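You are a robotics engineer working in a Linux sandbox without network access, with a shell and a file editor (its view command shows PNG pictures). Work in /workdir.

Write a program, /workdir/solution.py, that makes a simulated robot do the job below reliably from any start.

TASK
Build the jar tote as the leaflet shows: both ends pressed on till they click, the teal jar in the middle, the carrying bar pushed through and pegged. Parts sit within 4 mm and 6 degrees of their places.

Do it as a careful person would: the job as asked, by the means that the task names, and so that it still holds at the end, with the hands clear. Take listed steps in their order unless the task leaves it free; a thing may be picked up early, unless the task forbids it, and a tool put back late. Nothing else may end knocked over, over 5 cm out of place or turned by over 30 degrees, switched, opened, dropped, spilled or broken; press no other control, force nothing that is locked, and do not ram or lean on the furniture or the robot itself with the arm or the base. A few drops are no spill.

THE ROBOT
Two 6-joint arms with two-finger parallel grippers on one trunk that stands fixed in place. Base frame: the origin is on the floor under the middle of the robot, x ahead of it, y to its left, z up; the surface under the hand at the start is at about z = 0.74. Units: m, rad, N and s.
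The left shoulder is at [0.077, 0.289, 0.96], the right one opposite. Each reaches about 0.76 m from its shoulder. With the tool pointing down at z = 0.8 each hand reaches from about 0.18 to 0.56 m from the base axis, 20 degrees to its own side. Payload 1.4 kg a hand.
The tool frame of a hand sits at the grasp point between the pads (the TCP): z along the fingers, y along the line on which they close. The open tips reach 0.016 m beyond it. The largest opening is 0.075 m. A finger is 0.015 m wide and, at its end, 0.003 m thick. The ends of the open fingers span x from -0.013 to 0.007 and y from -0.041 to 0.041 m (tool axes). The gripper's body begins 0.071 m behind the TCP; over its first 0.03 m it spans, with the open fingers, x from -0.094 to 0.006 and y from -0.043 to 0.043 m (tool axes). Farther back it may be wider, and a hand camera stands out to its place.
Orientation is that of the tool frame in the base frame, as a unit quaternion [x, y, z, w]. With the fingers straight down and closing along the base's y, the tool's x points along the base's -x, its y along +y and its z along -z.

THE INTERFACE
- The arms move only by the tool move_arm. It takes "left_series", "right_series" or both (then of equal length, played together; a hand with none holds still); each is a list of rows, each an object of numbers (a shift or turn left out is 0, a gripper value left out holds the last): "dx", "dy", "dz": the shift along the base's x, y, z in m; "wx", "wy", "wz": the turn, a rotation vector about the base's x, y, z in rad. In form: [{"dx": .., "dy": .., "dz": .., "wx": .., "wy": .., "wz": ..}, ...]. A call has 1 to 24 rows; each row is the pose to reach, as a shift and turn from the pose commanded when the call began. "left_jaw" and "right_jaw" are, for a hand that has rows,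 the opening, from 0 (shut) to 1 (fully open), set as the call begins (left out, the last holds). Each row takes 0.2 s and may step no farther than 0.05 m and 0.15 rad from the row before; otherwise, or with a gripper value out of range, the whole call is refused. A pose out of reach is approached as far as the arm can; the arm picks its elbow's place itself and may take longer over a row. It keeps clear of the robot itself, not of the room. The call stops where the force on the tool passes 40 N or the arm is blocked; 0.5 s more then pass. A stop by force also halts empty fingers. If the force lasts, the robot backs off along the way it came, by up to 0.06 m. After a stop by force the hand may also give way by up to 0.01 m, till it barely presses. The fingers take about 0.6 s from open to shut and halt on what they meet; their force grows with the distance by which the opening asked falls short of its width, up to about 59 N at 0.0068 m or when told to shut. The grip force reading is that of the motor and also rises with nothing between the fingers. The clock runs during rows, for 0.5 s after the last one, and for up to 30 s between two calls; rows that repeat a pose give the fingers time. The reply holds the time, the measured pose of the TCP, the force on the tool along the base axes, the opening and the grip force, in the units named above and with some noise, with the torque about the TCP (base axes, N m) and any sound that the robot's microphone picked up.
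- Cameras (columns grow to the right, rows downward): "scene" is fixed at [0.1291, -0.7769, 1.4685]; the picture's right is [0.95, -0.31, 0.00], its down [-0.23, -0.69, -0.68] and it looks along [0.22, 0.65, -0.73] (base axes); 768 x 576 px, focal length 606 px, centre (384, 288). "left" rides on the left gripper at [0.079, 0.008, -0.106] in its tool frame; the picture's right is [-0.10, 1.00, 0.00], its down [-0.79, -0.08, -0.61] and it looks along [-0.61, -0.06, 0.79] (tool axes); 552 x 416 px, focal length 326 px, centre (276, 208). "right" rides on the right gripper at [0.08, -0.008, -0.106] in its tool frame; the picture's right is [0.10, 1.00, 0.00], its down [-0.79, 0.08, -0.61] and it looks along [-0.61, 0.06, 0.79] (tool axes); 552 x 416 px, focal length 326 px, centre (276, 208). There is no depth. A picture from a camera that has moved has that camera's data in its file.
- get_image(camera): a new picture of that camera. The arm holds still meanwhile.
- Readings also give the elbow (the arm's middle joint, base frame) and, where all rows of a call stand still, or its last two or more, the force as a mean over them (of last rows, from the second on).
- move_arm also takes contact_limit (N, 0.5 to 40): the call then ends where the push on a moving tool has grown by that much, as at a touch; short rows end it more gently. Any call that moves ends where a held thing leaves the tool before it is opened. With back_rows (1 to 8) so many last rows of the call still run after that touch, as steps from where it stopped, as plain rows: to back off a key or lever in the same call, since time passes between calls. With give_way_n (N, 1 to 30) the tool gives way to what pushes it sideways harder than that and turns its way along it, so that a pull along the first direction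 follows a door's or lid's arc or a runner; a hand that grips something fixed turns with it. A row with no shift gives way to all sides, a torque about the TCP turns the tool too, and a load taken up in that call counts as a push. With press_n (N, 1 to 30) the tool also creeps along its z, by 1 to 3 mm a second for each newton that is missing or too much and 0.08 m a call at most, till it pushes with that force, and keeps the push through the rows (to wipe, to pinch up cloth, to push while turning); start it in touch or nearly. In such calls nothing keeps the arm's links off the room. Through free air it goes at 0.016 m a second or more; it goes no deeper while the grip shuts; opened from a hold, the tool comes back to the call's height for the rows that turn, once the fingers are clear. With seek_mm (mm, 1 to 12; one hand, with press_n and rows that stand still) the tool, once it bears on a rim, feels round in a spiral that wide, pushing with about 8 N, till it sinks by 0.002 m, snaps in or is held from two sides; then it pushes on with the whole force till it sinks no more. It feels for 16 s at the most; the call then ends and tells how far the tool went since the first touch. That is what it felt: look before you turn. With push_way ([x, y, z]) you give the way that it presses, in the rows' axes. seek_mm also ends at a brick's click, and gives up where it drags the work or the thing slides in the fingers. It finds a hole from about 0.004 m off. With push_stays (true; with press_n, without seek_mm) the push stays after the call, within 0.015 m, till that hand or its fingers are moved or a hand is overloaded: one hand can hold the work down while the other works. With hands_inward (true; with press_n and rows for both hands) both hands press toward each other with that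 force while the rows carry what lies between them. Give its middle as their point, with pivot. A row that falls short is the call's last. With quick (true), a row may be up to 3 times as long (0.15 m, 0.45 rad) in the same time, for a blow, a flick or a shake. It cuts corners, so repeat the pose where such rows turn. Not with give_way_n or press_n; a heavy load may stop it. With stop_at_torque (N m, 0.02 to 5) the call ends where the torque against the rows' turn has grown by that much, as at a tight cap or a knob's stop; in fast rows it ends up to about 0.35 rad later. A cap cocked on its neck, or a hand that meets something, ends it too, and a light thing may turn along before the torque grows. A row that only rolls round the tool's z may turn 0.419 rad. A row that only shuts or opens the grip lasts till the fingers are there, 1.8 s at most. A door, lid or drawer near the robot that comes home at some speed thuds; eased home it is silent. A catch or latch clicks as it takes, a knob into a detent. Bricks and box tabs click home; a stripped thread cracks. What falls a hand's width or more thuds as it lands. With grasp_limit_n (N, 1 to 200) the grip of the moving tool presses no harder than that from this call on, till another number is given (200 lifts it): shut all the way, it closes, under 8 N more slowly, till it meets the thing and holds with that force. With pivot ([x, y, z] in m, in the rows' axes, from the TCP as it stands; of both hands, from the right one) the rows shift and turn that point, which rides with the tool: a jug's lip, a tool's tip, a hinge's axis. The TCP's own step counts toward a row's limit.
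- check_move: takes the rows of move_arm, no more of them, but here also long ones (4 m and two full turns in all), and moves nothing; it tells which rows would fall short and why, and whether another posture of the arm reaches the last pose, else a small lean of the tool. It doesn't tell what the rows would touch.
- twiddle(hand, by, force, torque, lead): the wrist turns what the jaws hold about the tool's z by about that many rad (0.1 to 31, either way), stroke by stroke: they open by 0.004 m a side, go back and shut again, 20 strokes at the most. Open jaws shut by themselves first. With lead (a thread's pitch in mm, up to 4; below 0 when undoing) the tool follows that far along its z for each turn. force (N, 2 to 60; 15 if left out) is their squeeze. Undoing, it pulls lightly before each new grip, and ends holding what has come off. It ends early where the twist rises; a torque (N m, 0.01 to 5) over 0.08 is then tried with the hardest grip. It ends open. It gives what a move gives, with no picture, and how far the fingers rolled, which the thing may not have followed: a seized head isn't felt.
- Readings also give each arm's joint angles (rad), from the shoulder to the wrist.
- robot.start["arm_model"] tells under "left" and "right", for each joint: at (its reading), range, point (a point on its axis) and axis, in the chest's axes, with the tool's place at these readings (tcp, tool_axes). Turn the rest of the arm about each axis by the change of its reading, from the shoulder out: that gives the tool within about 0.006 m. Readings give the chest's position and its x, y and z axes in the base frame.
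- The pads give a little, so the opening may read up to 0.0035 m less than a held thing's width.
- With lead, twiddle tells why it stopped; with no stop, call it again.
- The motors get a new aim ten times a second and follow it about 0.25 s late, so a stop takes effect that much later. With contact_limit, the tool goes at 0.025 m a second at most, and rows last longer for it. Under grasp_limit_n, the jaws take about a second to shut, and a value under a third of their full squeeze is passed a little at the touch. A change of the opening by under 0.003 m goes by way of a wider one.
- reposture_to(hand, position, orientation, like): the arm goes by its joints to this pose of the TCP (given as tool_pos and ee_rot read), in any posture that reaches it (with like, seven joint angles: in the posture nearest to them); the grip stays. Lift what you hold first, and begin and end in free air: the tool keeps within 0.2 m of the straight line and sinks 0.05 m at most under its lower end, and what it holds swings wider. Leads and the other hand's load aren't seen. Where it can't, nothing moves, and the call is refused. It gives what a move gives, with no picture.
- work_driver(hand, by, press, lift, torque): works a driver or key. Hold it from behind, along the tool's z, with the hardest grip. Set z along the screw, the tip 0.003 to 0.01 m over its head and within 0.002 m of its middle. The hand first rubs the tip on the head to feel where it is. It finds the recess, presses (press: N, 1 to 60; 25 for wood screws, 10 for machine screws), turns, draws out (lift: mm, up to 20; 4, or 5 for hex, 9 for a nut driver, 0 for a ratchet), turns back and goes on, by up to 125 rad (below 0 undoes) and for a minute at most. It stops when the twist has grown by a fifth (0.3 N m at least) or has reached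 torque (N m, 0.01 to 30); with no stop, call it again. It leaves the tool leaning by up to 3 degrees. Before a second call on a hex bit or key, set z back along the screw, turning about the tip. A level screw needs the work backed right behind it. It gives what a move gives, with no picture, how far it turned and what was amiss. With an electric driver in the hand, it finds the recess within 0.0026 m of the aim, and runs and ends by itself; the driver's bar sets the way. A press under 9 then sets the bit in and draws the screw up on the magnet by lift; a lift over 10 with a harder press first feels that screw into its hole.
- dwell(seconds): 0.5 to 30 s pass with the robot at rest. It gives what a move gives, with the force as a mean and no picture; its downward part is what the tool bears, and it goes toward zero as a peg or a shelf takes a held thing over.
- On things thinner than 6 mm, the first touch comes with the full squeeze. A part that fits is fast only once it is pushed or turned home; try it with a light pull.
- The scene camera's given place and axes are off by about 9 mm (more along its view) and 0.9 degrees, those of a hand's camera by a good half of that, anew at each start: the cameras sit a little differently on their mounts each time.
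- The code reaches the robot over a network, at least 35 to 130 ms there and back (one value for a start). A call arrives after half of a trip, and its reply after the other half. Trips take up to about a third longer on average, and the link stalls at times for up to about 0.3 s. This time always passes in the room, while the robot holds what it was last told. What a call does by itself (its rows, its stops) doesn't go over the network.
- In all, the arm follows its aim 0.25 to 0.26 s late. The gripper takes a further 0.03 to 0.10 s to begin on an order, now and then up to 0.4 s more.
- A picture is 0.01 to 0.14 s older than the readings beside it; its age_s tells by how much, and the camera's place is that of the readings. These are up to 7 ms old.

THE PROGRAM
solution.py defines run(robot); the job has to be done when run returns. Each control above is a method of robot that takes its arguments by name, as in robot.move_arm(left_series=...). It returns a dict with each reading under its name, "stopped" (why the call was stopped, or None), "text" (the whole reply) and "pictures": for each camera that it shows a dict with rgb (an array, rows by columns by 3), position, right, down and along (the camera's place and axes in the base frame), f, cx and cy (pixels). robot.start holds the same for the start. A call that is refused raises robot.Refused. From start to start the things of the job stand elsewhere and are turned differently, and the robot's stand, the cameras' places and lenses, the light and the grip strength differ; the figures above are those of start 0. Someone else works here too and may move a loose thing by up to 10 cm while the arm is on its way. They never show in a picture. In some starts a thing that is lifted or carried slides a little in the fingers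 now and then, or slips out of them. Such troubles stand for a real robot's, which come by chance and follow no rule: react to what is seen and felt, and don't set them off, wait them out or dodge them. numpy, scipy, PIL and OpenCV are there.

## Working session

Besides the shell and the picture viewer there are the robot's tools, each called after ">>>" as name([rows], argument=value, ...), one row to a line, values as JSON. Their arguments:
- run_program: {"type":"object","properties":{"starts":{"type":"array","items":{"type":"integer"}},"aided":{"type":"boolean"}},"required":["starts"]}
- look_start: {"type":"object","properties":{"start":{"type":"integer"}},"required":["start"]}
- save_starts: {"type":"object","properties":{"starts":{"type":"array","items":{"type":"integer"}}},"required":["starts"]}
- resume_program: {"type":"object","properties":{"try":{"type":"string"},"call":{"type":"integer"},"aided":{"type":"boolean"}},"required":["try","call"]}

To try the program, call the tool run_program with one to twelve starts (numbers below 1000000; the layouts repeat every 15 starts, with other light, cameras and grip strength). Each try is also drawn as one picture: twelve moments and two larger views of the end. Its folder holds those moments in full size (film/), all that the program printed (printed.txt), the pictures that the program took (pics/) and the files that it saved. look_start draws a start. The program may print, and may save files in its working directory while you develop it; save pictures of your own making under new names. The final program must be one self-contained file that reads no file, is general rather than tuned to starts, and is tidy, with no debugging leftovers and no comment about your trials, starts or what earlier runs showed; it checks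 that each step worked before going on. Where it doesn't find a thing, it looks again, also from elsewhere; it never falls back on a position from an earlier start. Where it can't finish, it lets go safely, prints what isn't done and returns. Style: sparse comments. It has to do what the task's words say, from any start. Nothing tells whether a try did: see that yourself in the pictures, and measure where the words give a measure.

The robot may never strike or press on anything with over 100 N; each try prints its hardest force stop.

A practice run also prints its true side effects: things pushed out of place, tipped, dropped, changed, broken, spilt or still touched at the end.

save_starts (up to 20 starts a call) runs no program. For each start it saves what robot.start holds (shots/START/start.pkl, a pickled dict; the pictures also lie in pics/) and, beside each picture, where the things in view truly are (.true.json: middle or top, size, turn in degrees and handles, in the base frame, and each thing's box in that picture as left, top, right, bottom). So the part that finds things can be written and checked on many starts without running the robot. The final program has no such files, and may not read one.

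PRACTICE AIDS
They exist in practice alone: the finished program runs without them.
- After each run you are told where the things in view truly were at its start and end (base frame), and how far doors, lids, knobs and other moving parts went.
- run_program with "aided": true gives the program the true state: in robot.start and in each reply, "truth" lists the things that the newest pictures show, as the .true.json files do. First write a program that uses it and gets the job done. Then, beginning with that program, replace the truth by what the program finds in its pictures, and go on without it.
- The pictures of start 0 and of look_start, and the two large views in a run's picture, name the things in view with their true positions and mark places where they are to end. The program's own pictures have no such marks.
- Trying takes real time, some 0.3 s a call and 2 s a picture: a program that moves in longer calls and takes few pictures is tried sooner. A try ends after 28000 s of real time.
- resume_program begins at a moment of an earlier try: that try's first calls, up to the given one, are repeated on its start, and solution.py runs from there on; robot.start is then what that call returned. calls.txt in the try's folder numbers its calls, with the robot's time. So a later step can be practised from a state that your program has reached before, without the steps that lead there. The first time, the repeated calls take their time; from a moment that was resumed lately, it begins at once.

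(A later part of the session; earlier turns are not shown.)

```bash
cd /workdir; cat src/h_grasp.py
```

```text
# ---------------------------------------------------------------- grasps, and the places where parts go

# The tool's pose in the thing's frame once it is held and as the fingers close, which may tip it.
Grasp = namedtuple("Grasp", "hold take width opening tip cost")
PAD = np.array([-1, 0, 8]) * MM
BACK, ABOVE = 0.025, 0.035


def pinch(point, across, along, lean, width, gap=8, cost=0.0, tip=0):
    along = rot(across * lean * DEG) @ along
    hold = pose(np.multiply(point, MM), np.c_[np.cross(across, along), across, along]) @ pose(-PAD)
    take = turned(hold, EX * tip * DEG, np.array([0, 0, 0.018]))
    take = take @ pose(-0.013 * abs(np.sin(tip * DEG)) * EZ)
    opening = min(width + 2 * gap + 14 * abs(np.sin(tip * DEG)), 74)
    return Grasp(hold, take, width * MM, opening * MM, tip, cost + (lean / 60) ** 2 + abs(tip) / 15)


def blind(x, lean):
    """Whether the hand's camera sees neither shoulder of a slat held like this."""
    return x > np.interp(lean, (-40, -10, 10, 30), (-10, -45, -45, -90))


def make_grasps():
    leans = range(-130, 131, 10)
    grasps = {"end": [pinch((0, 0, 163), EX, -EZ, lean, 16, cost=0.3) for lean in leans]
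              + [pinch((0, 0, 146), EY, -EZ, lean, 44) for lean in leans],
              "slat": [pinch((x, 0, 14), EY, -EZ, lean, 12, cost=(x / 80) ** 2 + blind(x, lean), tip=tip)
                       for x in range(-90, 91, 15) for lean in range(-40, 41, 10) for tip in (0, -15, 15, -25, 25, -35, 35)]
              + [pinch((x, -4, 14), EZ, EY, lean, 28, cost=1 + (x / 60) ** 2) for x in range(-90, 91, 30)
                 for lean in (-30, 0, 30)],
              "bar": [pinch((x, 0, 2), EY, -EZ, lean, 16) for x in range(-120, 121, 15) for lean in range(-45, 46, 15)]
              + [pinch((x, -3, 0), EZ, EY, lean, 16, cost=1) for x in range(-120, 121, 30) for lean in (-30, 0, 30)],
              "jar": [pinch((0, 0, 56), EY, -EZ, lean, 42.4) for lean in leans]
              + [pinch((0, 0, 30), EY, -EZ, lean, 50, cost=1) for lean in leans],
              "peg": [pinch((0, 0, 45), EY, -EZ, lean, 14) for lean in leans]}
    for kind, choice in grasps.items():
        bodies = [(grasp, hand_balls(round(grasp.width / MM))[:-FINGER_BALLS]) for grasp in choice]
        grasps[kind] = [grasp for grasp, balls in bodies
                        if (SHAPES[kind].distance(carry(grasp.hold, balls[:, :3])) > balls[:, 3] + 0.003).all()]
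    grasps["teal jar"] = grasps["jar"]
    return grasps


GRASPS = make_grasps()
# The turns that leave a thing as it was.
ALIKE = {kind: np.array([flat(0, 0, 0, yaw * DEG) for yaw in range(0, 360, 15)]) for kind in ROUND}
ALIKE["end"] = ALIKE["jar"][::12]
for name in ("slat", "bar"):
    ALIKE[name] = np.array([turned(np.eye(4), np.pi * axis, SHAPES[name].middle) for axis in (0 * EX, EX, EY, EZ)])


def straightening(kind, T):
    """Of the turns that leave a thing as it was, the one that best undoes the turn of the pose T."""
    return ALIKE[kind][np.einsum("ab,nba->n", T[:3, :3], ALIKE[kind][:, :3, :3]).argmax()]


class Site:
    """Where a part goes in its base, and how it gets there against the way.

    It arrives at hover, is lined up at ready till its key points are within play, and goes in by stages.
    It must be held within a span of its length. Snug tells how closely its seat, the goal in the floor, fixes it.
    """

    def __init__(self, name, kind, base, place, keys, play, hover, ready, stages, snug, way=EZ, span=(-150, 150)):
        self.name, self.kind, self.base, self.place, self.goal, self.way = name, kind, base, place, place, way
        self.keys, self.play, self.span = np.array(keys) * MM, play * MM, np.array(span) * MM
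        self.ready, self.stages, self.snug = ready, stages, snug
        self.hover = self.backed(hover * MM)

    def pose(self):
        return self.base.pose() @ self.place

    def backed(self, by):
        return shifted(self.ready, by * self.way)

    def miss(self, thing, step):
        """How far each key point of a thing is from where a step has it, along the site's axes."""
        return carry(inv(self.pose()) @ thing.pose(), self.keys) - carry(step, self.keys)

    def offset(self, thing):
        """The shift of a seated part's middle from its goal, and its turn."""
        middle = pose(thing.shape.middle)
        offset = gap(self.goal @ middle, thing.place @ straightening(self.kind, inv(self.goal) @ thing.place) @ middle)
        return offset * (1, 1, 1, 1, 1, self.kind not in ROUND)

    def holds(self, thing, within=3.5 * MM):
        offset = self.offset(thing)
        return norm(offset[:3]) < within and norm(offset[3:]) < 5 * DEG


def at(x=0.0, y=0.0, z=0.0):
    return pose(np.array([x, y, z]) * MM)


def end_site(floor, side):
    return Site("end", "end", floor, at(115 * side, 0, 12), [(0, -20, 0), (0, 20, 0)], 1, 23, at(z=15), [[at(z=6)]],
                doubt(0.1, 0.05))


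def slat_site(floor, side, level):
    """One tenon dips in, the shoulder is drawn against that end, and then the other tenon follows.

    Both come in over the ends' sloping flanks, which lead them into the slots.
    """
    mouth = 58 - 28 * level

    def slant(shift, low, high):
        first, second = (np.array([x, -side * np.interp(z, (-7, -2), (0, 2)), mouth + z]) for x, z in ((107, low), (-107, high)))
        along = unit(first - second)
        across = unit(np.cross(EZ, along))
        return pose(((first + second) / 2 + shift * EX) * MM, np.c_[along, across, np.cross(along, across)])

    stages = [[slant(-3, -2, 14), slant(-3, -9, 9)],
              [slant(3.5, -9, 9), slant(3.5, -9, 2), slant(3, -9, -2), slant(1.5, -13, -13)],
              [at(z=mouth - 18), at(z=-1)]]
    return Site(("lower slat", "upper slat")[level], "slat", floor, at(0, 43.1 * side, 26 + 28 * level),
                [(107, 0, 0), (-107, 0, 0)], 1.6, 15, slant(-3, 5, 20), stages, doubt((0.8, 0.4, 0.15), (1, 0.05, 0.15)))


def jar_site(floor, side):
    kind = "jar" if side else "teal jar"
    return Site(kind, kind, floor, at(68 * side, 0, 12), [(0, 0, 0)], 2, 68, at(z=11), [[at(z=-1)]],
                doubt((1, 1, 0.15), (0.2, 0.2, 90)))


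def circling(first, last, radii, count):
    """Steps from one point to another that wind round the way between them, and end on it."""
    across = np.linalg.svd(np.subtract([last], first))[2][1:]
    turns = 1.1 * np.arange(count)
    rings = np.linspace(*radii, count)[:, None] * np.c_[np.cos(turns), np.sin(turns)] @ across
    return [at(*point) for point in np.linspace(first, last, count) + rings] + [at(*last)]


def bar_site(floor, turn, leg):
    """Through the first end till the bar balances in it, on through the second end, and to the middle if need be.

    The second end rocks back at a touch, and drops over the tip when the circling bar finds its hole.
    """
    place, tip, snug = flat(0, 0, 0.1581, turn), [(147, 0, 0)], doubt((30, 0.6, 0.7), (0.7, 0.15, 0.25))
    if leg == 0:
        return Site("bar's first end", "bar", floor, place @ at(-115), tip, 0.6, 22, at(-159),
                    [[at(-148)], [at(-85)], [at()]], doubt((30, 0.6, 0.7), (0.7, 9, 9)), -EX, (-80, -20))
    if leg == 1:
        stages = [circling((-34, 0, 0), (-33, 0, 0), (0.5, 2.2), 14), circling((-12, 0, 0), (0, 0, 0), (1.2, 1), 14)]
        return Site("bar", "bar", floor, place, tip, 1, 71, at(-44), stages, snug, -EX, (50, 95))
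    return Site("bar", "bar", floor, place, tip, 2, 9, at(-2), [[at()]], snug, -EX, (-70, 70))


def peg_site(bar, side):
    stages = [circling((0, 0, 20), (0, 0, 14), (1, 1), 12), [at(z=0.5)]]
    site = Site("peg", "peg", bar, at(132 * side * np.sign(bar.place[0, 0]), 0, -14), [(0, 0, 0)], 0.8, 19,
                at(z=25), stages, doubt((30, 0.8, 0.5), (2, 2, 90)))
    site.goal = at(132 * side, 0, 143.5)
    return site


def way_out(tools):
    """The way by which open fingers leave a thing: up, unless one of them lies under it."""
    y, z = tools[..., :3, 1], tools[..., :3, 2]
    return unit(EZ - y * y[..., 2:] - z * abs(y[..., 2:]))


def cramped(spare, room, ease=0.0):
    """The cost of having only so much distance to spare, and only so much room in the joints."""
    costs = 4 * (1 - np.minimum(spare / 0.01, 1)) ** 2 + 2 * (1 - np.minimum(room / 0.25, 1)) ** 2
    return np.where((spare > 0.0015 - ease) & (room > 0.03 - 10 * ease), costs, np.inf)


def strain(world, arm, poses, opening, skip, load=None, beside=None, ease=0.0):
    """The cost of each row of tool poses: small with room to spare, else infinite.

    The other arm is at rest or at the joint angles beside. The load holds points of the part at a row's last pose.
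    """
    q = arm.solve(poses)
    room = arm.room(q).min(1)
    able = np.nonzero(room > 0)[0]
    costs, other = np.full(len(poses), np.inf), world.other(arm)
    for some in np.array_split(able, len(able) // 200 + 1):
        if len(some):
            spare = world.clearance(arm, q[some].reshape(-1, 6), opening, skip,
                                    moved={other: other.rest if beside is None else beside})
            spare = spare.reshape(len(some), -1).min(1)
            if load is not None:
                links = arm.balls(q[some, -1], opening)[:, :ARM_BALLS]
                spare = np.minimum(spare, (norm(links[:, :, None, :3] - load) - links[..., 3:]).min((1, 2)) - 0.008)
            costs[some] = cramped(spare, room[some], ease)
    return costs


def moving(tools, *shifts):
    """Rows of poses: each tool pose under each of the shifts."""
    poses = np.repeat(tools[:, None], len(shifts), 1)
    for column, shift in enumerate(shifts):
        poses[:, column, :3, 3] += shift
    return poses


def strains(world, arm, frames, tools, openings, moves, skip, **options):
    """Costs by tool pose, given in a thing's frame, and by frame; moves gives the shifts for tool poses."""
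    costs = np.zeros((len(tools), len(frames)))
    for opening in np.unique(openings):
        some, back = np.unique(tools[openings == opening], axis=0, return_inverse=True)
        poses = (frames @ some[:, None]).reshape(-1, 4, 4)
        found = strain(world, arm, moving(poses, *moves(poses)), opening, skip, **options)
        costs[openings == opening] = found.reshape(len(some), -1)[back.ravel()]
    return costs


def taking(world, arm, thing, T, grasps, **options):
    """The costs of taking a thing from the pose T, or from several, by grasp and by turn that leaves it as it was."""
    def moves(tools):
        return -BACK * tools[:, :3, 2], ABOVE * EZ - BACK * tools[:, :3, 2], 0.045 * EZ, 0

    frames = (T[..., None, :, :] @ ALIKE[thing.kind]).reshape(-1, 4, 4)
    costs = strains(world, arm, frames, np.array([grasp.take for grasp in grasps]),
                    np.array([grasp.opening for grasp in grasps]), moves, [thing], **options)
    stands = (frames[:, 2, 2] > 0.99) & (thing.parent is None)
    return np.where(np.outer([grasp.tip != 0 for grasp in grasps], ~stands), np.inf, costs)


def leaving(world, arm, site, holds, widths, skip=(), ease=0.0):
    T, last = site.pose(), site.stages[-1][-1]
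    third = T[:3, :3] @ gap(last, site.hover)[:3] / 3
    costs = np.maximum(
        strains(world, arm, T @ last @ ALIKE[site.kind], holds, widths + 0.006,
                lambda tools: (ABOVE * way_out(tools), third, 0), skip, ease=ease),
        strains(world, arm, T @ site.hover @ ALIKE[site.kind], holds, widths + 0.006, lambda tools: (-third, 0), skip,
                load=carry(T @ site.hover, SHAPES[site.kind].probes), ease=ease))
    tools = ALIKE[site.kind] @ holds[:, None]
    spots = (tools[..., :3, :3] @ PAD + tools[..., :3, 3])[..., 0]
    if site.kind == "bar":
        costs += 1.5 * (tools[..., 0, 0] < 0.5) + (site.span[1] - spots) / 0.05
    return np.where((spots > site.span[0] - 5 * ease) & (spots < site.span[1] + 5 * ease), costs, np.inf)


def placing(world, arm, site):
    """The costs of taking the thing in a hand to a site, for each turn that leaves it as it was."""
    return leaving(world, arm, site, inv(arm.held.place)[None], np.array([arm.opening]), [arm.held], 0.002)[0]


def onward(world, arm, thing, sites):
    """The best grasps for a hand that is to bring a thing to one of the sites, and their costs."""
    grasps = [grasp for grasp in GRASPS[thing.kind] if not grasp.tip]
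    holds, widths = np.array([grasp.hold for grasp in grasps]), np.array([grasp.width for grasp in grasps])
    puts = np.min([np.full(len(grasps), 12.0)] + [leaving(world, arm, site, holds, widths, [thing]).min(1) for site in sites], 0)
    costs = puts + [grasp.cost * (1 + (put == 12)) for grasp, put in zip(grasps, puts)]
    best = np.argsort(costs)[:12]
    return [grasps[i] for i in best], costs[best]


def stopovers(world, thing, sites):
    """Free places where a thing can rest on the table, and the cost of taking it on from each to one of the sites."""
    rests, rng, count = RESTS[thing.kind][::-1 if thing.kind in HOLDERS else 1], world.rng, 3000
    ways = rng.integers(len(rests), size=count)
    spots = rng.uniform((0.25, -0.35, TABLE + 0.003, -np.pi), (0.58, 0.35, TABLE + 0.003, np.pi), (count, 4))
    places = np.array([flat(*spot) @ rests[way] for spot, way in zip(spots, ways)])
    points = thing.shape.probes @ places[:, :3, :3].transpose(0, 2, 1) + places[:, None, :3, 3]
    spare = world.spare(points.reshape(-1, 3), np.zeros(points[..., 0].size), [thing]).reshape(count, -1).min(1)
    free = np.nonzero((spare > 0.018) & world.bare(points).all(1))[0][:600 // (3 + len(ALIKE[thing.kind]) // 4)]
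    costs = np.full(len(free), 20.0)
    for arm in world.arms if len(free) else ():
        grasps, own = onward(world, arm, thing, sites)
        takes = taking(world, arm, thing, places[free], grasps).reshape(len(grasps), len(free), -1)
        costs = np.minimum(costs, (own[:, None] + takes.min(2)).min(0))
    return places[free], costs + 6 * ways[free] * (thing.kind != "bar") + 3 * abs(spots[free, 1])


def laying(world, arm, thing, hold, width, places):
    """The costs of laying a thing down, by place and by turn that leaves it as it was."""
    frames = (places[:, None] @ ALIKE[thing.kind]).reshape(-1, 4, 4)
    return strains(world, arm, frames, hold[None], np.array([width + 0.016]),
                   lambda tools: (0, ABOVE * EZ, ABOVE * way_out(tools)), [thing]).reshape(len(places), len(ALIKE[thing.kind]))


def crowding(thing, hold, width, grasps):
    """The costs of a second hand on a held thing, by grasp and turn, as far as the hands themselves are in the way."""
    mine, theirs = hand_balls(round(width / MM) + 16), hand_balls(round(max(grasp.opening for grasp in grasps) / MM))
    tools = inv(hold) @ ALIKE[thing.kind] @ np.array([grasp.hold for grasp in grasps])[:, None]
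    centres = theirs[:, :3] @ tools[..., :3, :3].swapaxes(-1, -2) + tools[..., None, :3, 3]
    apart = (cdist(centres.reshape(-1, 3), mine[:, :3]) - mine[:, 3]).min(1).reshape(centres.shape[:3])
    return cramped((apart - theirs[:, 3]).min(2) - 0.012, 1)


def passing(world, giver, thing, hold, width, grasps, own):
    """How best to pass a thing to the other hand: the cost, the giver's joint angles, the grasp and its turn."""
    taker, rng, count = world.other(giver), world.rng, 1200
    pairs = (own[:, None] + crowding(thing, hold, width, grasps)).ravel()
    takes = (ALIKE[thing.kind] @ np.array([grasp.hold for grasp in grasps])[:, None]).reshape(-1, 4, 4)
    some = np.argsort(pairs)[:24]
    frames = np.array([pose(middle, rot(rng.normal(size=3) * 0.6) @ rot(EZ * rng.uniform(-np.pi, np.pi))
                            @ giver.chain.home[:3, :3] @ hold[:3, :3].T) @ pose(-thing.shape.middle)
                       for middle in rng.uniform((0.3, -0.15, 0.98), (0.47, 0.15, 1.1), (count, 3))])
    tools = frames @ hold
    costs = strain(world, giver, moving(tools, 0, -(BACK + ABOVE) * tools[:, :3, 2]), width + 0.016, [thing])
    promise = costs + (pairs[some] + cramped(1, taker.room(taker.solve(frames[:, None] @ takes[some])))).min(1)
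    found = [(np.inf, None, None, None)]
    for i in np.argsort(promise)[:min(np.isfinite(promise).sum(), 30)]:
        q = giver.solve(tools[i])
        if world.clearance(giver, q[None], width, load=Thing(thing.kind, thing.shape, inv(hold)), skip=[thing],
                           moved={taker: taker.rest}, lofty=True) > 0.02:
            total = costs[i] + own[:, None] + taking(world, taker, thing, frames[i], grasps, beside=q,
                                                     load=carry(frames[i], thing.shape.probes))
            best, turn = np.unravel_index(total.argmin(), total.shape)
            found.append((total.min() + 3, q, grasps[best], ALIKE[thing.kind][turn]))
    return min(found, key=lambda each: each[0])
```

```bash
cd /workdir; cat src/i_skill.py
```

```text
# ---------------------------------------------------------------- taking and fitting

class Fitter:
    def __init__(self, world):
        self.world = world

    def glide(self, arm, goal, pace=0.012, **options):
        arm.drive(arm.straight(arm.pose(), goal, pace), **options)

    def settle(self, arm, goal, within=0.001):
        for _ in range(3):
            if norm(gap(arm.pose(), goal)[:3]) > within:
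                self.glide(arm, goal)

    def confirm(self, arm, thing):
        before = inv(arm.pose()) @ thing.pose()
        if thing not in self.world.look(arm.camera, thing):
            thing.misses += 2
            raise Trouble(f"the {thing.kind} is not where it was")
        change = gap(before, inv(arm.pose()) @ thing.pose())
        trace('confirm', change)
        if norm(carry(before, thing.shape.middle) - carry(inv(arm.pose()), thing.middle())) > 0.01:
            raise Trouble(f"the {thing.kind} has shifted")

    def clasp(self, arm, thing, grasp):
        world = self.world

        def tool(back=0.0, above=0.0):
            return shifted(thing.pose() @ grasp.take @ pose(-back * EZ), above * EZ)

        if world.other(arm).held is not thing:
            world.park(world.other(arm))
        world.go(arm, arm.solve(tool(BACK, ABOVE)), jaw=grasp.opening)
        self.confirm(arm, thing)
        self.glide(arm, tool(BACK))
        self.confirm(arm, thing)
        self.glide(arm, tool(), 0.006)
        self.settle(arm, tool(), 0.0015)
        trace('at grasp', gap(tool(), arm.pose()))
        arm.grip(0)
        trace('width', arm.opening)
        if abs(arm.opening + 0.001 - grasp.width) > 0.004:
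            arm.grip(grasp.opening)
            self.glide(arm, tool(BACK))
            raise Trouble(f"the fingers missed the {thing.kind}")

    def pick(self, arm, thing, grasp):
        lift = 0.045 if thing.parent is None else 0.07
        self.clasp(arm, thing, grasp)
        self.seize(arm, thing, grasp)
        if thing.site is None:
            self.glide(arm, shifted(arm.pose(), lift * EZ), 0.008, free=False)
        self.world.look(arm.camera, thing)

    def seize(self, arm, thing, grasp):
        """The fingers have shut on a thing, which centres and squares it between them."""
        belief = self.world.belief
        belief.attach(thing, arm)
        arm.held = thing
        expected = inv(grasp.hold)
        if grasp.tip:
            thing.place = expected
        frame = np.linalg.solve(thing.sway(), adjoint(arm.pose() @ pose(PAD)))
        belief.loosen(thing.slot, frame * doubt((0.5, 3, 4 if grasp.tip else 0.5), (4, 0.7, 4)))
        there = adjoint(pose(-PAD))
        information = there.T @ np.diag(np.array([0, 1, 0, 1, 0, 1]) / doubt(0.25, 0.5) ** 2) @ there
        belief.learn(thing, arm, expected, information)

    def release(self, arm, base):
        """Lets go, opening as wide as there is room for, and takes the hand clear."""
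        world, thing = self.world, arm.held
        path = arm.straight(arm.pose(), shifted(arm.pose(), ABOVE * way_out(arm.pose())), 0.006)
        room = world.clearance(arm, path, arm.opening + 0.016, [thing]).min()
        arm.grip(arm.opening + np.clip(2 * room + 0.012, 0.007, 0.016))
        arm.held = None
        world.belief.attach(thing, base)
        world.belief.loosen(thing.slot, doubt(1, 1))
        self.glide(arm, shifted(arm.pose(), ABOVE * way_out(arm.pose())), 0.006)

    def regrasp(self, arm, sites):
        """Lays the thing in a hand down, or passes it to the other, so that it can then go to one of the sites."""
        world, thing, hold = self.world, arm.held, inv(arm.held.place)
        places, costs = stopovers(world, thing, sites)
        costs = costs[:, None] + laying(world, arm, thing, hold, arm.opening, places)
        cost, *meeting = passing(world, arm, thing, hold, arm.opening, *onward(world, world.other(arm), thing, sites))
        trace('regrasp', cost, costs.min(initial=np.inf), len(places))
        if sites and cost < costs.min(initial=np.inf):
            return self.hand_over(arm, *meeting)
        if np.isinf(costs).all():
            raise Trouble(f"no free spot for the {thing.kind}")
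        best, turn = np.unravel_index(costs.argmin(), costs.shape)
        self.set_down(arm, places[best] @ ALIKE[thing.kind][turn])

    def hand_over(self, giver, q, grasp, turn):
        world, thing, taker = self.world, giver.held, self.world.other(giver)
        world.park(taker)
        world.go(giver, q)
        world.look(giver.camera, thing)
        thing.place = thing.place @ turn
        self.clasp(taker, thing, grasp)
        giver.grip(giver.opening + 0.016)
        giver.held = None
        self.seize(taker, thing, grasp)
        self.glide(giver, giver.pose() @ pose(-(BACK + ABOVE) * EZ), 0.008)
        world.park(giver)
        world.look(taker.camera, thing)

    def set_down(self, arm, place):
        world, thing = self.world, arm.held
        world.park(world.other(arm))
        world.go(arm, arm.solve(shifted(place, ABOVE * EZ) @ inv(thing.place)))
        world.look(arm.camera, thing)
        self.glide(arm, place @ inv(thing.place), 0.006, free=False)
        self.release(arm, None)
        world.belief.loosen(thing.slot, world.slack(thing) / 3)
        world.look(arm.camera, thing)


class Insertion:
    """Takes the thing in a hand to its site and into it."""

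    def __init__(self, fitter, arm, site):
        self.fitter, self.world, self.arm, self.site, self.thing = fitter, fitter.world, arm, site, arm.held
        if self.thing.site is None:
            turn = inv(ALIKE[site.kind][placing(self.world, arm, site).argmin()])
        else:
            turn = straightening(site.kind, inv(site.pose()) @ self.thing.pose())
        self.thing.place = self.thing.place @ turn
        self.planned, self.watcher, self.seen = inv(self.thing.place), None, set()
        self.floor, = self.world.all("floor")
        self.gates = self.world.all("end") if site.kind == "bar" else []

    def tool(self, step):
        """Where the tool must be for the thing to be at a step of its way in."""
        spin = yaw_of((self.planned @ self.thing.place)[:3, 0]) if self.thing.kind in ROUND else 0
        return self.site.pose() @ step @ flat(0, 0, 0, spin) @ inv(self.thing.place)

    def aside(self):
        return norm(np.cross(self.site.miss(self.thing, self.site.ready), self.site.way)).max()

    def lag(self, step):
        return (self.site.miss(self.thing, step) @ self.site.way).max()

    def doubt(self):
        base = self.site.base
        keys = carry(inv(base.pose()) @ self.thing.pose(), self.site.keys)
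        return unsure(self.world.belief.spread(self.thing, base), keys, self.site.place[:3, :3] @ self.site.way)

    def rocked(self):
        """How far, at its hole, an end leans at the most."""
        return max((0.146 * abs(end.place[0, 2]) for end in self.gates), default=0)

    def tell(self, word, step):
        trace('  ', word, (self.site.miss(self.thing, step) / MM).round(1).tolist(), 'tilt', (rotvec((inv(self.site.pose() @ step) @ self.thing.pose())[:3, :3]) / DEG).round(1),
              'sd %.2f' % (self.doubt() / MM), [round(e.place[0, 2] * 146, 1) for e in self.gates] or '', 'F', np.round(self.arm.reply[self.arm.hand + '_force'], 1))

    def look(self, camera=None):
        camera = camera or self.watcher or self.arm.camera
        self.seen.update(self.world.look(camera, self.thing, self.site.base, *self.gates))

    def run(self):
        arm, site, glide = self.arm, self.site, self.fitter.glide
        if self.thing.site is None:
            self.world.go(arm, arm.solve(self.tool(site.hover)))
        self.look(arm.camera)
        self.tell('hover', site.hover)
        self.check()
        glide(arm, self.tool(site.backed(0.009)))
        for attempt in range(6):
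            self.look()
            self.post_watcher(attempt)
            self.tell('high', site.backed(0.009))
            self.line_up()
            if self.enter():
                return self.let_go()
            glide(arm, self.tool(site.backed(0.009)), 0.004, free=False)
            self.unsettle()
            self.look(arm.camera)
        raise Trouble(f"the {site.name} does not go in")

    def check(self):
        for thing in (self.thing, self.site.base, self.floor):
            if thing.misses > 1:
                raise Trouble(f"the {thing.kind} is not where it was")

    def post_watcher(self, failures):
        """While it is unsure how the thing lies to its site, the other hand looks from new sides."""
        site, last = self.site, self.site.stages[-1][-1]
        for views in range(3):
            unseen = any(thing.misses or thing not in self.seen for thing in (self.thing, site.base))
            if unseen or self.doubt() > 0.85 * site.play * (1 + views / 5) or (failures % 2 and not views):
                sweep = self.arm.solve(np.array([self.tool(site.hover), self.tool(last), 
                                                 shifted(self.tool(last), ABOVE * way_out(self.tool(last)))]))
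                self.watcher = self.fitter.watch(self.world.other(self.arm), self.thing, site.base, carry(site.pose() @ site.ready, site.keys),
                                                 site.pose()[:3, :3] @ site.way, sweep) or self.watcher
                self.look()
                self.tell('view', site.backed(0.009))
        self.check()
        if not self.seen >= {self.thing, site.base}:
            raise Trouble(f"the {site.name} cannot be seen going in")

    def line_up(self):
        arm, site = self.arm, self.site
        for stroke in range(6):
            if stroke:
                self.fitter.glide(arm, self.tool(site.backed(0.005)), 0.004)
            self.fitter.glide(arm, self.tool(site.ready), 0.003)
            self.tell('near', site.ready)
            if self.aside() < site.play * (1 + stroke / 4):
                self.look()
                self.tell('seen', site.ready)
                if self.aside() < site.play * (1 + stroke / 4):
                    return

    def enter(self):
        """Feeds the thing in, stage by stage; False if it is held up on the way."""
        arm, last = self.arm, self.site.ready
        arm.heard = ""
        for stage in self.site.stages:
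            steps, last = [last] + stage, stage[-1]
            path = [arm.straight(self.tool(a), self.tool(b), max(0.002, norm(gap(a, b)[:3]) / 10)) for a, b in zip(steps, stage)]
            arm.drive(np.concatenate(path), free=False)
            self.tell('in', last)
            if self.site.kind == "end":
                return self.press()
            self.unsettle(gap(steps[0], last)[:3])
            self.look()
            self.tell('seen', last)
            if self.lag(last) > 0.0042 or self.rocked() > 0.0045 or self.site.base.misses or self.thing.misses:
                return False
        return True

    def press(self):
        goal = self.tool(np.eye(4))
        point, last = carry(goal, PAD), 0
        for force in (4, 8, 12, 16):
            pushes = np.outer(np.linspace(last, force, 4)[1:], np.r_[-EZ, np.cross(point, -EZ)])
            self.arm.drive(np.repeat(self.arm.solve(goal)[None], 3, 0), pushes, free=False)
            self.tell('press %d' % force, np.eye(4))
            last = force
            if "snap" in self.arm.heard:
                return True
        return False

    def unsettle(self, stroke=np.zeros(3)):
        """A touch may have shifted the floor, mostly along the stroke, and the bar that lies loose in it."""
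        along = self.site.pose()[:3, :3] @ stroke * (1, 1, 0)
        along = np.r_[unit(along) * min(0.4 * norm(along), 0.004), 0, 0, 0]
        self.world.belief.loosen(self.floor.slot, np.c_[np.diag(doubt((1, 1, 0), (0, 0, 0.4))), along])
        for end in self.gates:
            self.world.belief.loosen(end.slot, self.world.slack(end) / 4)
        if self.site.base is not self.floor:
            self.world.belief.loosen(self.site.base.slot, doubt((1.5, 0.4, 0.2), (0.5, 0.05, 0.1)))

    def let_go(self):
        """Leaves the part in its seat, and sees that it stays there."""
        world, arm, thing = self.world, self.arm, self.thing
        self.fitter.glide(arm, arm.pose(), free=False)
        self.fitter.release(arm, self.floor)
        world.seat(thing, self.site)
        self.unsettle()
        self.seen.clear()
        for camera in filter(None, (arm.camera, self.watcher)):
            self.look(camera)
        for watcher in (arm, world.other(arm)):
            if thing.misses or thing not in self.seen or not (thing.kind == "bar" or self.site.holds(thing, 2.5 * MM)):
                self.seen.add(self.fitter.examine(watcher, thing, *self.gates) and thing)
        trace('left', self.site.offset(thing), thing.misses, thing in self.seen)
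        if thing.misses > 1:
            world.forget(thing)
            raise Trouble(f"the {thing.kind} did not stay in its place")
        if thing.kind != "bar" and not self.site.holds(thing):
            thing.site = None
            raise Trouble(f"the {thing.kind} does not sit well")
```

```bash
cd /workdir; cat src/j_job.py; cat dev/harness.py dev/x_main.py dev/footer.py dev/build.py dev/sub.py
```

```text
# ---------------------------------------------------------------- the job

class Job:
    def __init__(self, robot):
        self.world = World(robot)
        self.scout, self.fitter = Scout(self.world), Fitter(self.world)
        self.setbacks = self.tries_held = self.known = 0
        self.nearest, self.prepared = self.world.arms[1], False

    def steps(self):
        """The leaflet's steps from where the bar has got to; of the sites in one step any may come first."""
        world = self.world
        floor, = world.all("floor")
        left = np.sign(floor.place[1, 0])
        steps = [[end_site(floor, side)] for side in (-left, left)]
        steps += [[slat_site(floor, side, level) for side in (-1, 1)] for level in (0, 1)]
        steps += [[jar_site(floor, side)] for side in (left, 0, -left)]
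        bar, = [bar for bar in world.all("bar") if bar.site] or [None]
        pegs = [peg for peg in world.all("peg") if peg.site]
        if bar is None:
            return steps + [[bar_site(floor, turn, 0) for turn in (0, np.pi)]]
        if bar.site.name != "bar":
            return steps + [[bar_site(floor, yaw_of(bar.site.place[:3, 0]), 1)]]
        if bar.parent is not floor or not bar.site.holds(bar, (3.5 if pegs[1:] else 2.2) * MM):
            return steps + [[bar_site(floor, np.pi * any(peg.place[0, 3] > 0 for peg in pegs), 2)]]
        return steps + [[peg_site(bar, side)] for side in (left, -left)]

    def open_steps(self):
        goals = np.array([part.site.goal[:3, 3] for part in self.world.things if part.site and part.kind != "bar"] + [EZ])
        steps = [[site for site in step if norm(goals - site.goal[:3, 3]).min() > MM] for step in self.steps()]
        return [step for step in steps if step]

    def options(self, site, things):
        """The cheapest way for each hand to bring each of the things to a site; setbacks vary the choice."""
        world, grasps, found = self.world, GRASPS[site.kind], []
        own = np.array([grasp.cost for grasp in grasps]) + world.rng.uniform(0, self.setbacks, len(grasps))
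        for arm in world.arms:
            put = leaving(world, arm, site, np.array([grasp.hold for grasp in grasps]),
                          np.array([grasp.width for grasp in grasps]), [thing for thing in things if thing.parent])
            for thing in things:
                if thing.site:
                    thing.place = thing.place @ straightening(site.kind, inv(site.pose()) @ thing.pose())
                costs = own[:, None] + taking(world, arm, thing, thing.pose(), grasps)
                costs += put if thing.site else put.min(1, keepdims=True)
                best, turn = np.unravel_index(costs.argmin(), costs.shape)
                found.append((costs.min(), arm, thing, grasps[best], ALIKE[site.kind][turn]))
        return found

    def detours(self, sites, thing):
        """Ways to take a thing so that it can be laid down in a better place, or passed to the other hand."""
        world, grasps, found = self.world, GRASPS[thing.kind], []
        places, rests = stopovers(world, thing, sites)
        places, rests = places[np.argsort(rests)[:25]], np.sort(rests)[:25]
        for arm in world.arms:
            costs = taking(world, arm, thing, thing.pose(), grasps) + [[grasp.cost / 2] for grasp in grasps]
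            costs += world.rng.uniform(0, 0.5 + self.setbacks, (len(grasps), 1))
            others, own = onward(world, world.other(arm), thing, sites)
            able = np.argsort(costs.min(1))[:min(np.isfinite(costs.min(1)).sum(), 40)]
            meetings = [costs[i].min() + (own[:, None] + crowding(thing, grasps[i].hold, grasps[i].width, others)).min() for i in able]
            for i, rank in zip(able, np.argsort(np.argsort(meetings))):
                hold, width = grasps[i].hold, grasps[i].width
                cost = (rests[:, None] + laying(world, arm, thing, hold, width, places)).min(initial=30)
                if rank < 4:
                    cost = min(cost, passing(world, arm, thing, hold, width, others, own)[0])
                found.append((costs[i].min() + cost + 3, arm, thing, grasps[i], ALIKE[thing.kind][costs[i].argmin()]))
        return found

    def astray(self, thing):
        """Whether a part lies askew, or in the tote."""
        floor, = self.world.all("floor")
        level = abs(thing.pose()[2, :3]).max() > 0.998 and lowest(thing.shape, thing.pose()) < TABLE + 0.01
        inside = (abs(carry(inv(floor.pose()) @ thing.pose(), thing.shape.probes)[:, :2]) < (0.13, 0.055)).all(1).any()
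        return inside or not level

    def fetch(self, sites):
        """Takes a part for one of the sites in hand, first of all one that is astray."""
        kind = sites[0].kind
        things = [thing for thing in self.world.all(kind) if thing.site is None or kind == "bar"]
        if not things:
            self.scout.search(self.world.arms[1], 3)
            raise Trouble(f"no {kind} was in sight")
        things = list(filter(self.astray, things)) or things
        plans = [plan for site in sites for plan in self.options(site, things)]
        if min(plan[0] for plan in plans) > 9 and not things[0].site:
            plans += [plan for thing in things for plan in self.detours(sites, thing)]
        cost, arm, thing, grasp, turn = min(plans, key=lambda plan: plan[0])
        trace('plan', sites[0].name, cost, arm.hand, carry(grasp.hold, PAD) / MM, grasp.hold[:3, 2], 'tip', grasp.tip)
        if np.isinf(cost):
            raise Trouble(f"no hand can take the {kind}")
        thing.place = thing.place @ turn
        self.tries_held = 0
        self.fitter.pick(arm, thing, grasp)
        trace('hold', gap(inv(grasp.hold), thing.place))

    def fill(self, sites):
        arm, = [arm for arm in self.world.arms if arm.held] or [None]
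        if arm is None:
            return self.fetch(sites)
        loose = arm.held.site is None
        self.tries_held += 1
        if loose and (self.tries_held > 4 or arm.held.kind != sites[0].kind):
            return self.fitter.regrasp(arm, [])
        costs = [placing(self.world, arm, site).min() for site in sites]
        if loose and (self.tries_held > 3 or np.isinf(min(costs))):
            return self.fitter.regrasp(arm, sites)
        Insertion(self.fitter, arm, sites[np.argmin(costs)]).run()
        self.setbacks = 0

    def take_stock(self):
        """Looks for what has left a hand or its place."""
        world = self.world
        lost = [thing for thing in world.things if thing.parent is None and thing.misses > 1]
        lost = lost or [thing for thing in world.things if thing.parent in world.things and thing.misses > 3]
        for arm in world.arms:
            if arm.held and arm.opening < 0.004:
                thing, arm.held = arm.held, None
                world.belief.attach(thing, thing.site and thing.site.base)
                world.belief.loosen(thing.slot, world.slack(thing))
                lost += [] if thing.site else [thing]
        for thing in lost:
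            trace('lost', thing.kind, thing.middle())
            self.nearest = world.arms[int(thing.middle()[1] < 0)]
            world.lose(thing)
        if lost or len(world.things) < self.known or not world.all("floor"):
            self.known = len(world.things) + len(lost)
            self.scout.search(self.nearest, 3)
        self.known = len(world.things)
        if not world.all("floor"):
            raise Trouble("the floor is not in sight")

    def inspect(self):
        """Looks the finished tote over from both sides."""
        world = self.world
        for arm in world.arms:
            world.park(world.other(arm))
            self.fitter.examine(arm, *world.all("bar"), *world.all("end"), *world.all("peg"))
        trace('final', *[part.site.offset(part) for part in world.things if part.site])

    def advance(self):
        """Does the next thing that is to be done; True once nothing is left."""
        if not self.prepared:
            self.prepare()
        self.take_stock()
        steps = self.open_steps()
        if steps:
            self.fill(steps[0])
            return False
        self.inspect()
        return not self.open_steps()

    def prepare(self):
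        for arm in self.world.arms:
            self.world.see_fingers(arm, View(self.world.robot.start["pictures"][arm.hand], arm.camera.table))
        self.scout.survey()
        if self.scout.lacking():
            self.scout.search(self.world.arms[1], 2)
        self.prepared = True

    def work(self):
        """Goes on till the tote is built or setbacks pile up, and then takes both hands clear."""
        for _ in range(90):
            try:
                if self.advance():
                    break
            except Trouble as trouble:
                print(f"Setback: {trouble}.")
                self.setbacks += 1
                if self.setbacks > 8:
                    break
        for arm in 2 * self.world.arms:
            try:
                self.withdraw(arm)
            except Trouble as trouble:
                print(f"Setback: {trouble}.")

    def withdraw(self, arm):
        if arm.held and arm.held.site:
            insertion = Insertion(self.fitter, arm, arm.held.site)
            self.fitter.glide(arm, insertion.tool(np.eye(4)), 0.005, free=False)
            insertion.let_go()
        elif arm.held:
            self.fitter.regrasp(arm, [])
        self.world.park(arm)

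    def undone(self):
        if not self.world.all("floor"):
            return ["floor"]
        names = [site.name for step in self.open_steps() for site in step[:2 if step[0].kind == "slat" else 1]]
        names += ["peg"] * 2 * any("bar" in name for name in names)
        return names + [part.site.name for part in self.world.things
                        if part.site and part.kind != "bar" and not part.site.holds(part, 4 * MM)]
"development wrapper: counts calls, logs looks, writes checkpoints"
import core,pickle,time,os,numpy as np
from core import *
np.set_printoptions(precision=2,suppress=True,linewidth=200)
U6=np.repeat([MM,DEG],3)
class Bot:
    def __init__(s,r): s.r=r; s.start=r.start; s.Refused=r.Refused; s.n=0; s.last=r.start; s.t=r.start.get('time',0)
    def __getstate__(s): return dict(n=s.n)
    def __setstate__(s,d): s.__dict__.update(d)
    def __getattr__(s,name):
        if name.startswith('_'): raise AttributeError(name)
        def call(**a):
            r=getattr(s.r,name)(**a); s.n+=1; s.last=r; s.t=r.get('time',s.t)
            if name!='get_image':
                extra=[l for l in r.get('text','').split('\n') if l.split(':')[0] not in r and l.strip() and 'joints allow' not in l]
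                new={k:r[k] for k in r if not k.startswith(('left','right','chest')) and k not in ('time','stopped','text','truth','pictures')}
                if r.get('stopped') or extra or new: say('   >>',r.get('stopped') or '',r.get('heard') or new,extra or '')
            return r
        return call
B=None; LOG=None
def say(*a):
    out=[]
    for x in a:
        if isinstance(x,np.ndarray) and x.shape==(6,): x=np.round(x/U6,1)
        if isinstance(x,float): x='%.4g'%x
        out.append(str(x))
    if out[0] in ('TROUBLE','UNDONE','CRASH'): print(B.n,*[o[:90] if out[0]!='CRASH' else o for o in out],flush=True)
    with open('live.txt','a') as f: print('[%d t%.0f c%.0f]'%(B.n,B.t,time.process_time()),*out,file=f)
core.trace=say
_check=World.check
def check(w,view,camera,things,focus=()):
    e0=inv(camera.pose()); before={t:e0@t.pose() for t in w.things}; m={t:t.misses for t in w.things}
    seen=_check(w,view,camera,things,focus); e=camera.pose()
    p=B.last['pictures'][camera.name]
    pickle.dump(dict(n=B.n,cam=camera.name,jpg=cv2.imencode('.png',p['rgb'],[cv2.IMWRITE_PNG_COMPRESSION,1])[1],f=p['f'],cx=p['cx'],cy=p['cy'],eye=e,truth=B.last.get('truth'),
        things=[(t.kind,before.get(t),inv(e)@t.pose(),'+' if t in seen else '-' if t.misses>m[t] else '?' if t in things else ' ',t in focus) for t in w.things],
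        arms=[(a.opening,inv(e)@a.pose()) for a in w.arms],balls=w.robot_parts(camera,e)[1]),LOG); LOG.flush()
    if focus and len(focus)<5: say('look',camera.name,' '.join(t.kind[:3]+('+' if t in seen else '-' if t.misses>m[t] else '?')+'*'*(t in focus)+('%.2f/%.1f/%d'%t.score if getattr(t,'score',None) else '') for t in things if t in focus or getattr(t,'score',None)))
    for t in things: t.score=None
    return seen
World.check=check
_drive=Arm.drive
def drive(a,path,push=None,free=True,jaw=None):
    r0=a.read.copy(); aim0=a.aim.copy(); q0=a.joints().copy(); tr=a.trail.copy(); ok=_drive(a,path,push,free,jaw)
    with open('drives.pkl','ab') as f: pickle.dump(dict(n=B.n,h=a.hand,q0=q0,r0=r0,aim0=aim0,path=path,push=push,free=free,ok=ok,aim=a.aim,read=a.read,q=a.joints(),held=a.held and a.held.kind,trail=tr,F=a.reply[a.hand+'_force']),f)
    return ok
Arm.drive=drive
DROP=None
_go=World.go
def go(w,arm,goal,jaw=None):
    if arm.held and DROP and DROP(arm.held):
        way=w.route(arm,goal,arm.opening)
        if way is not None:
            path=np.concatenate([arm.line(a,b,last=0.008) for a,b in zip(way[:-1],way[1:])]); k=int(np.random.default_rng(B.n).integers(3,min(len(path),26)))
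            arm.drive(path[:k]); say('DROP',arm.held.kind,k,len(path),arm.held.middle()); arm.grip(arm.opening+.012); arm.grip(0); raise Trouble('dev drop')
    return _go(w,arm,goal,jaw)
World.go=go
def truth_of(kind):
    key={'slat':'slat','end':'tote end','bar':'bar','jar':'jar','teal jar':'jar','peg':'turned'}.get(kind,kind)
    return [t for t in B.last.get('truth') or [] if key in t['name']]
def begin(robot):
    "returns the saved state when resumed"
    global B,LOG
    LOG=open('looks.pkl','wb')
    if robot.start.get('time',1)>0:
        bot,state=pickle.load(open(open('/workdir/dev/resume.txt').read().strip(),'rb')); n=bot.n; bot.__init__(robot); bot.n=n; B=bot; mend(state)
        return B,state
    B=Bot(robot); return B,None
class P(pickle.Pickler):
    def reducer_override(s,o):
        if isinstance(o,Shape):
            for k,v in SHAPES.items():
                if v is o: return shape_of,(k,)
        return NotImplemented
def shape_of(k): return SHAPES[k]
def checkpoint(state,w,label=''):
    for a in w.arms: a.reply={k:v for k,v in a.reply.items() if k!='pictures'}
    with open('ck%d.pkl'%B.n,'wb') as f: P(f).dump((B,state))
    say('== checkpoint',label)
def mend(J):
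    w=J.world; J.prepared=True
    if not hasattr(w,'green'): w.green=J.scout.green
    for a in w.arms:
        if not hasattr(a,'shunned'): a.shunned=[]
def load(run,n):
    J=pickle.load(open('/workdir/runs/%s/ck%d.pkl'%(run,n),'rb'))[1]; mend(J); return J
import sys; sys.path.insert(0,'/workdir/dev')
import harness
from harness import *
import resource,traceback
PLAN={105:('slat','peg'),107:('end','jar'),110:('teal jar','bar'),113:('slat','jar'),118:('peg','bar'),112:('end','slat')}
def run(robot):
    bot,J=begin(robot); st=int(os.getcwd().split('start')[-1])
    if J is None:
        J=Job(bot); J.drops=list(PLAN.get(st,())); J.prepare(); w=J.world; say('lacking',J.scout.lacking(),w.wall,w.leaflet); checkpoint(J,w)
    w=J.world; troubles=0
    def drop(t):
        if t.kind in getattr(J,'drops',()) and (t.kind not in ('slat','jar','end') or sum(x.site is not None for x in w.all(t.kind))>=st%2+(t.kind=='slat')): J.drops.remove(t.kind); return True
    harness.DROP=drop
    for n in range(STEPS):
        try:
            if J.advance(): break
        except Trouble as e:
            say('TROUBLE',e); J.setbacks+=1; troubles+=1
            if troubles>=LIMIT: break
        except Exception: say('CRASH',traceback.format_exc()); break
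        checkpoint(J,w,n)
    for arm in w.arms:
        try: J.withdraw(arm)
        except Trouble as e: say('TROUBLE',e)
    say('UNDONE',J.undone(),'troubles',troubles,'MB',resource.getrusage(0).ru_maxrss//1000)
LIMIT=8; STEPS=70
def run(robot):
    job = Job(robot)
    job.work()
    undone = job.undone()
    print("Not done: " + ", ".join(undone) if undone else "The tote is built.")
import glob,sys
def text(upto='z'):
    return "\n".join(open(f).read().rstrip('\n')+"\n\n" for f in sorted(glob.glob('/workdir/src/*.py')) if f.split('/')[-1][0]<=upto).replace('\n\n\n\n','\n\n\n').rstrip('\n')+'\n'
if __name__=='__main__':
    t=text()
    open('/workdir/dev/core.py','w').write(t)
    for f in sys.argv[1:]: t+='\n\n'+open(f).read()
    open('/workdir/solution.py','w').write(t)
    print(t.count('\n'),'lines')
def sub(f,a,b):
    f=f if f.startswith('/') else '/workdir/src/'+f
    s=open(f).read(); assert s.count(a)==1,(f,s.count(a),a); open(f,'w').write(s.replace(a,b))
def between(f,a,b,new):
    f=f if f.startswith('/') else '/workdir/src/'+f
    s=open(f).read(); assert s.count(a)==1,(f,s.count(a),a); i=s.index(a); j=s.index(b,i+1) if b else len(s); open(f,'w').write(s[:i]+new+s[j:])
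```

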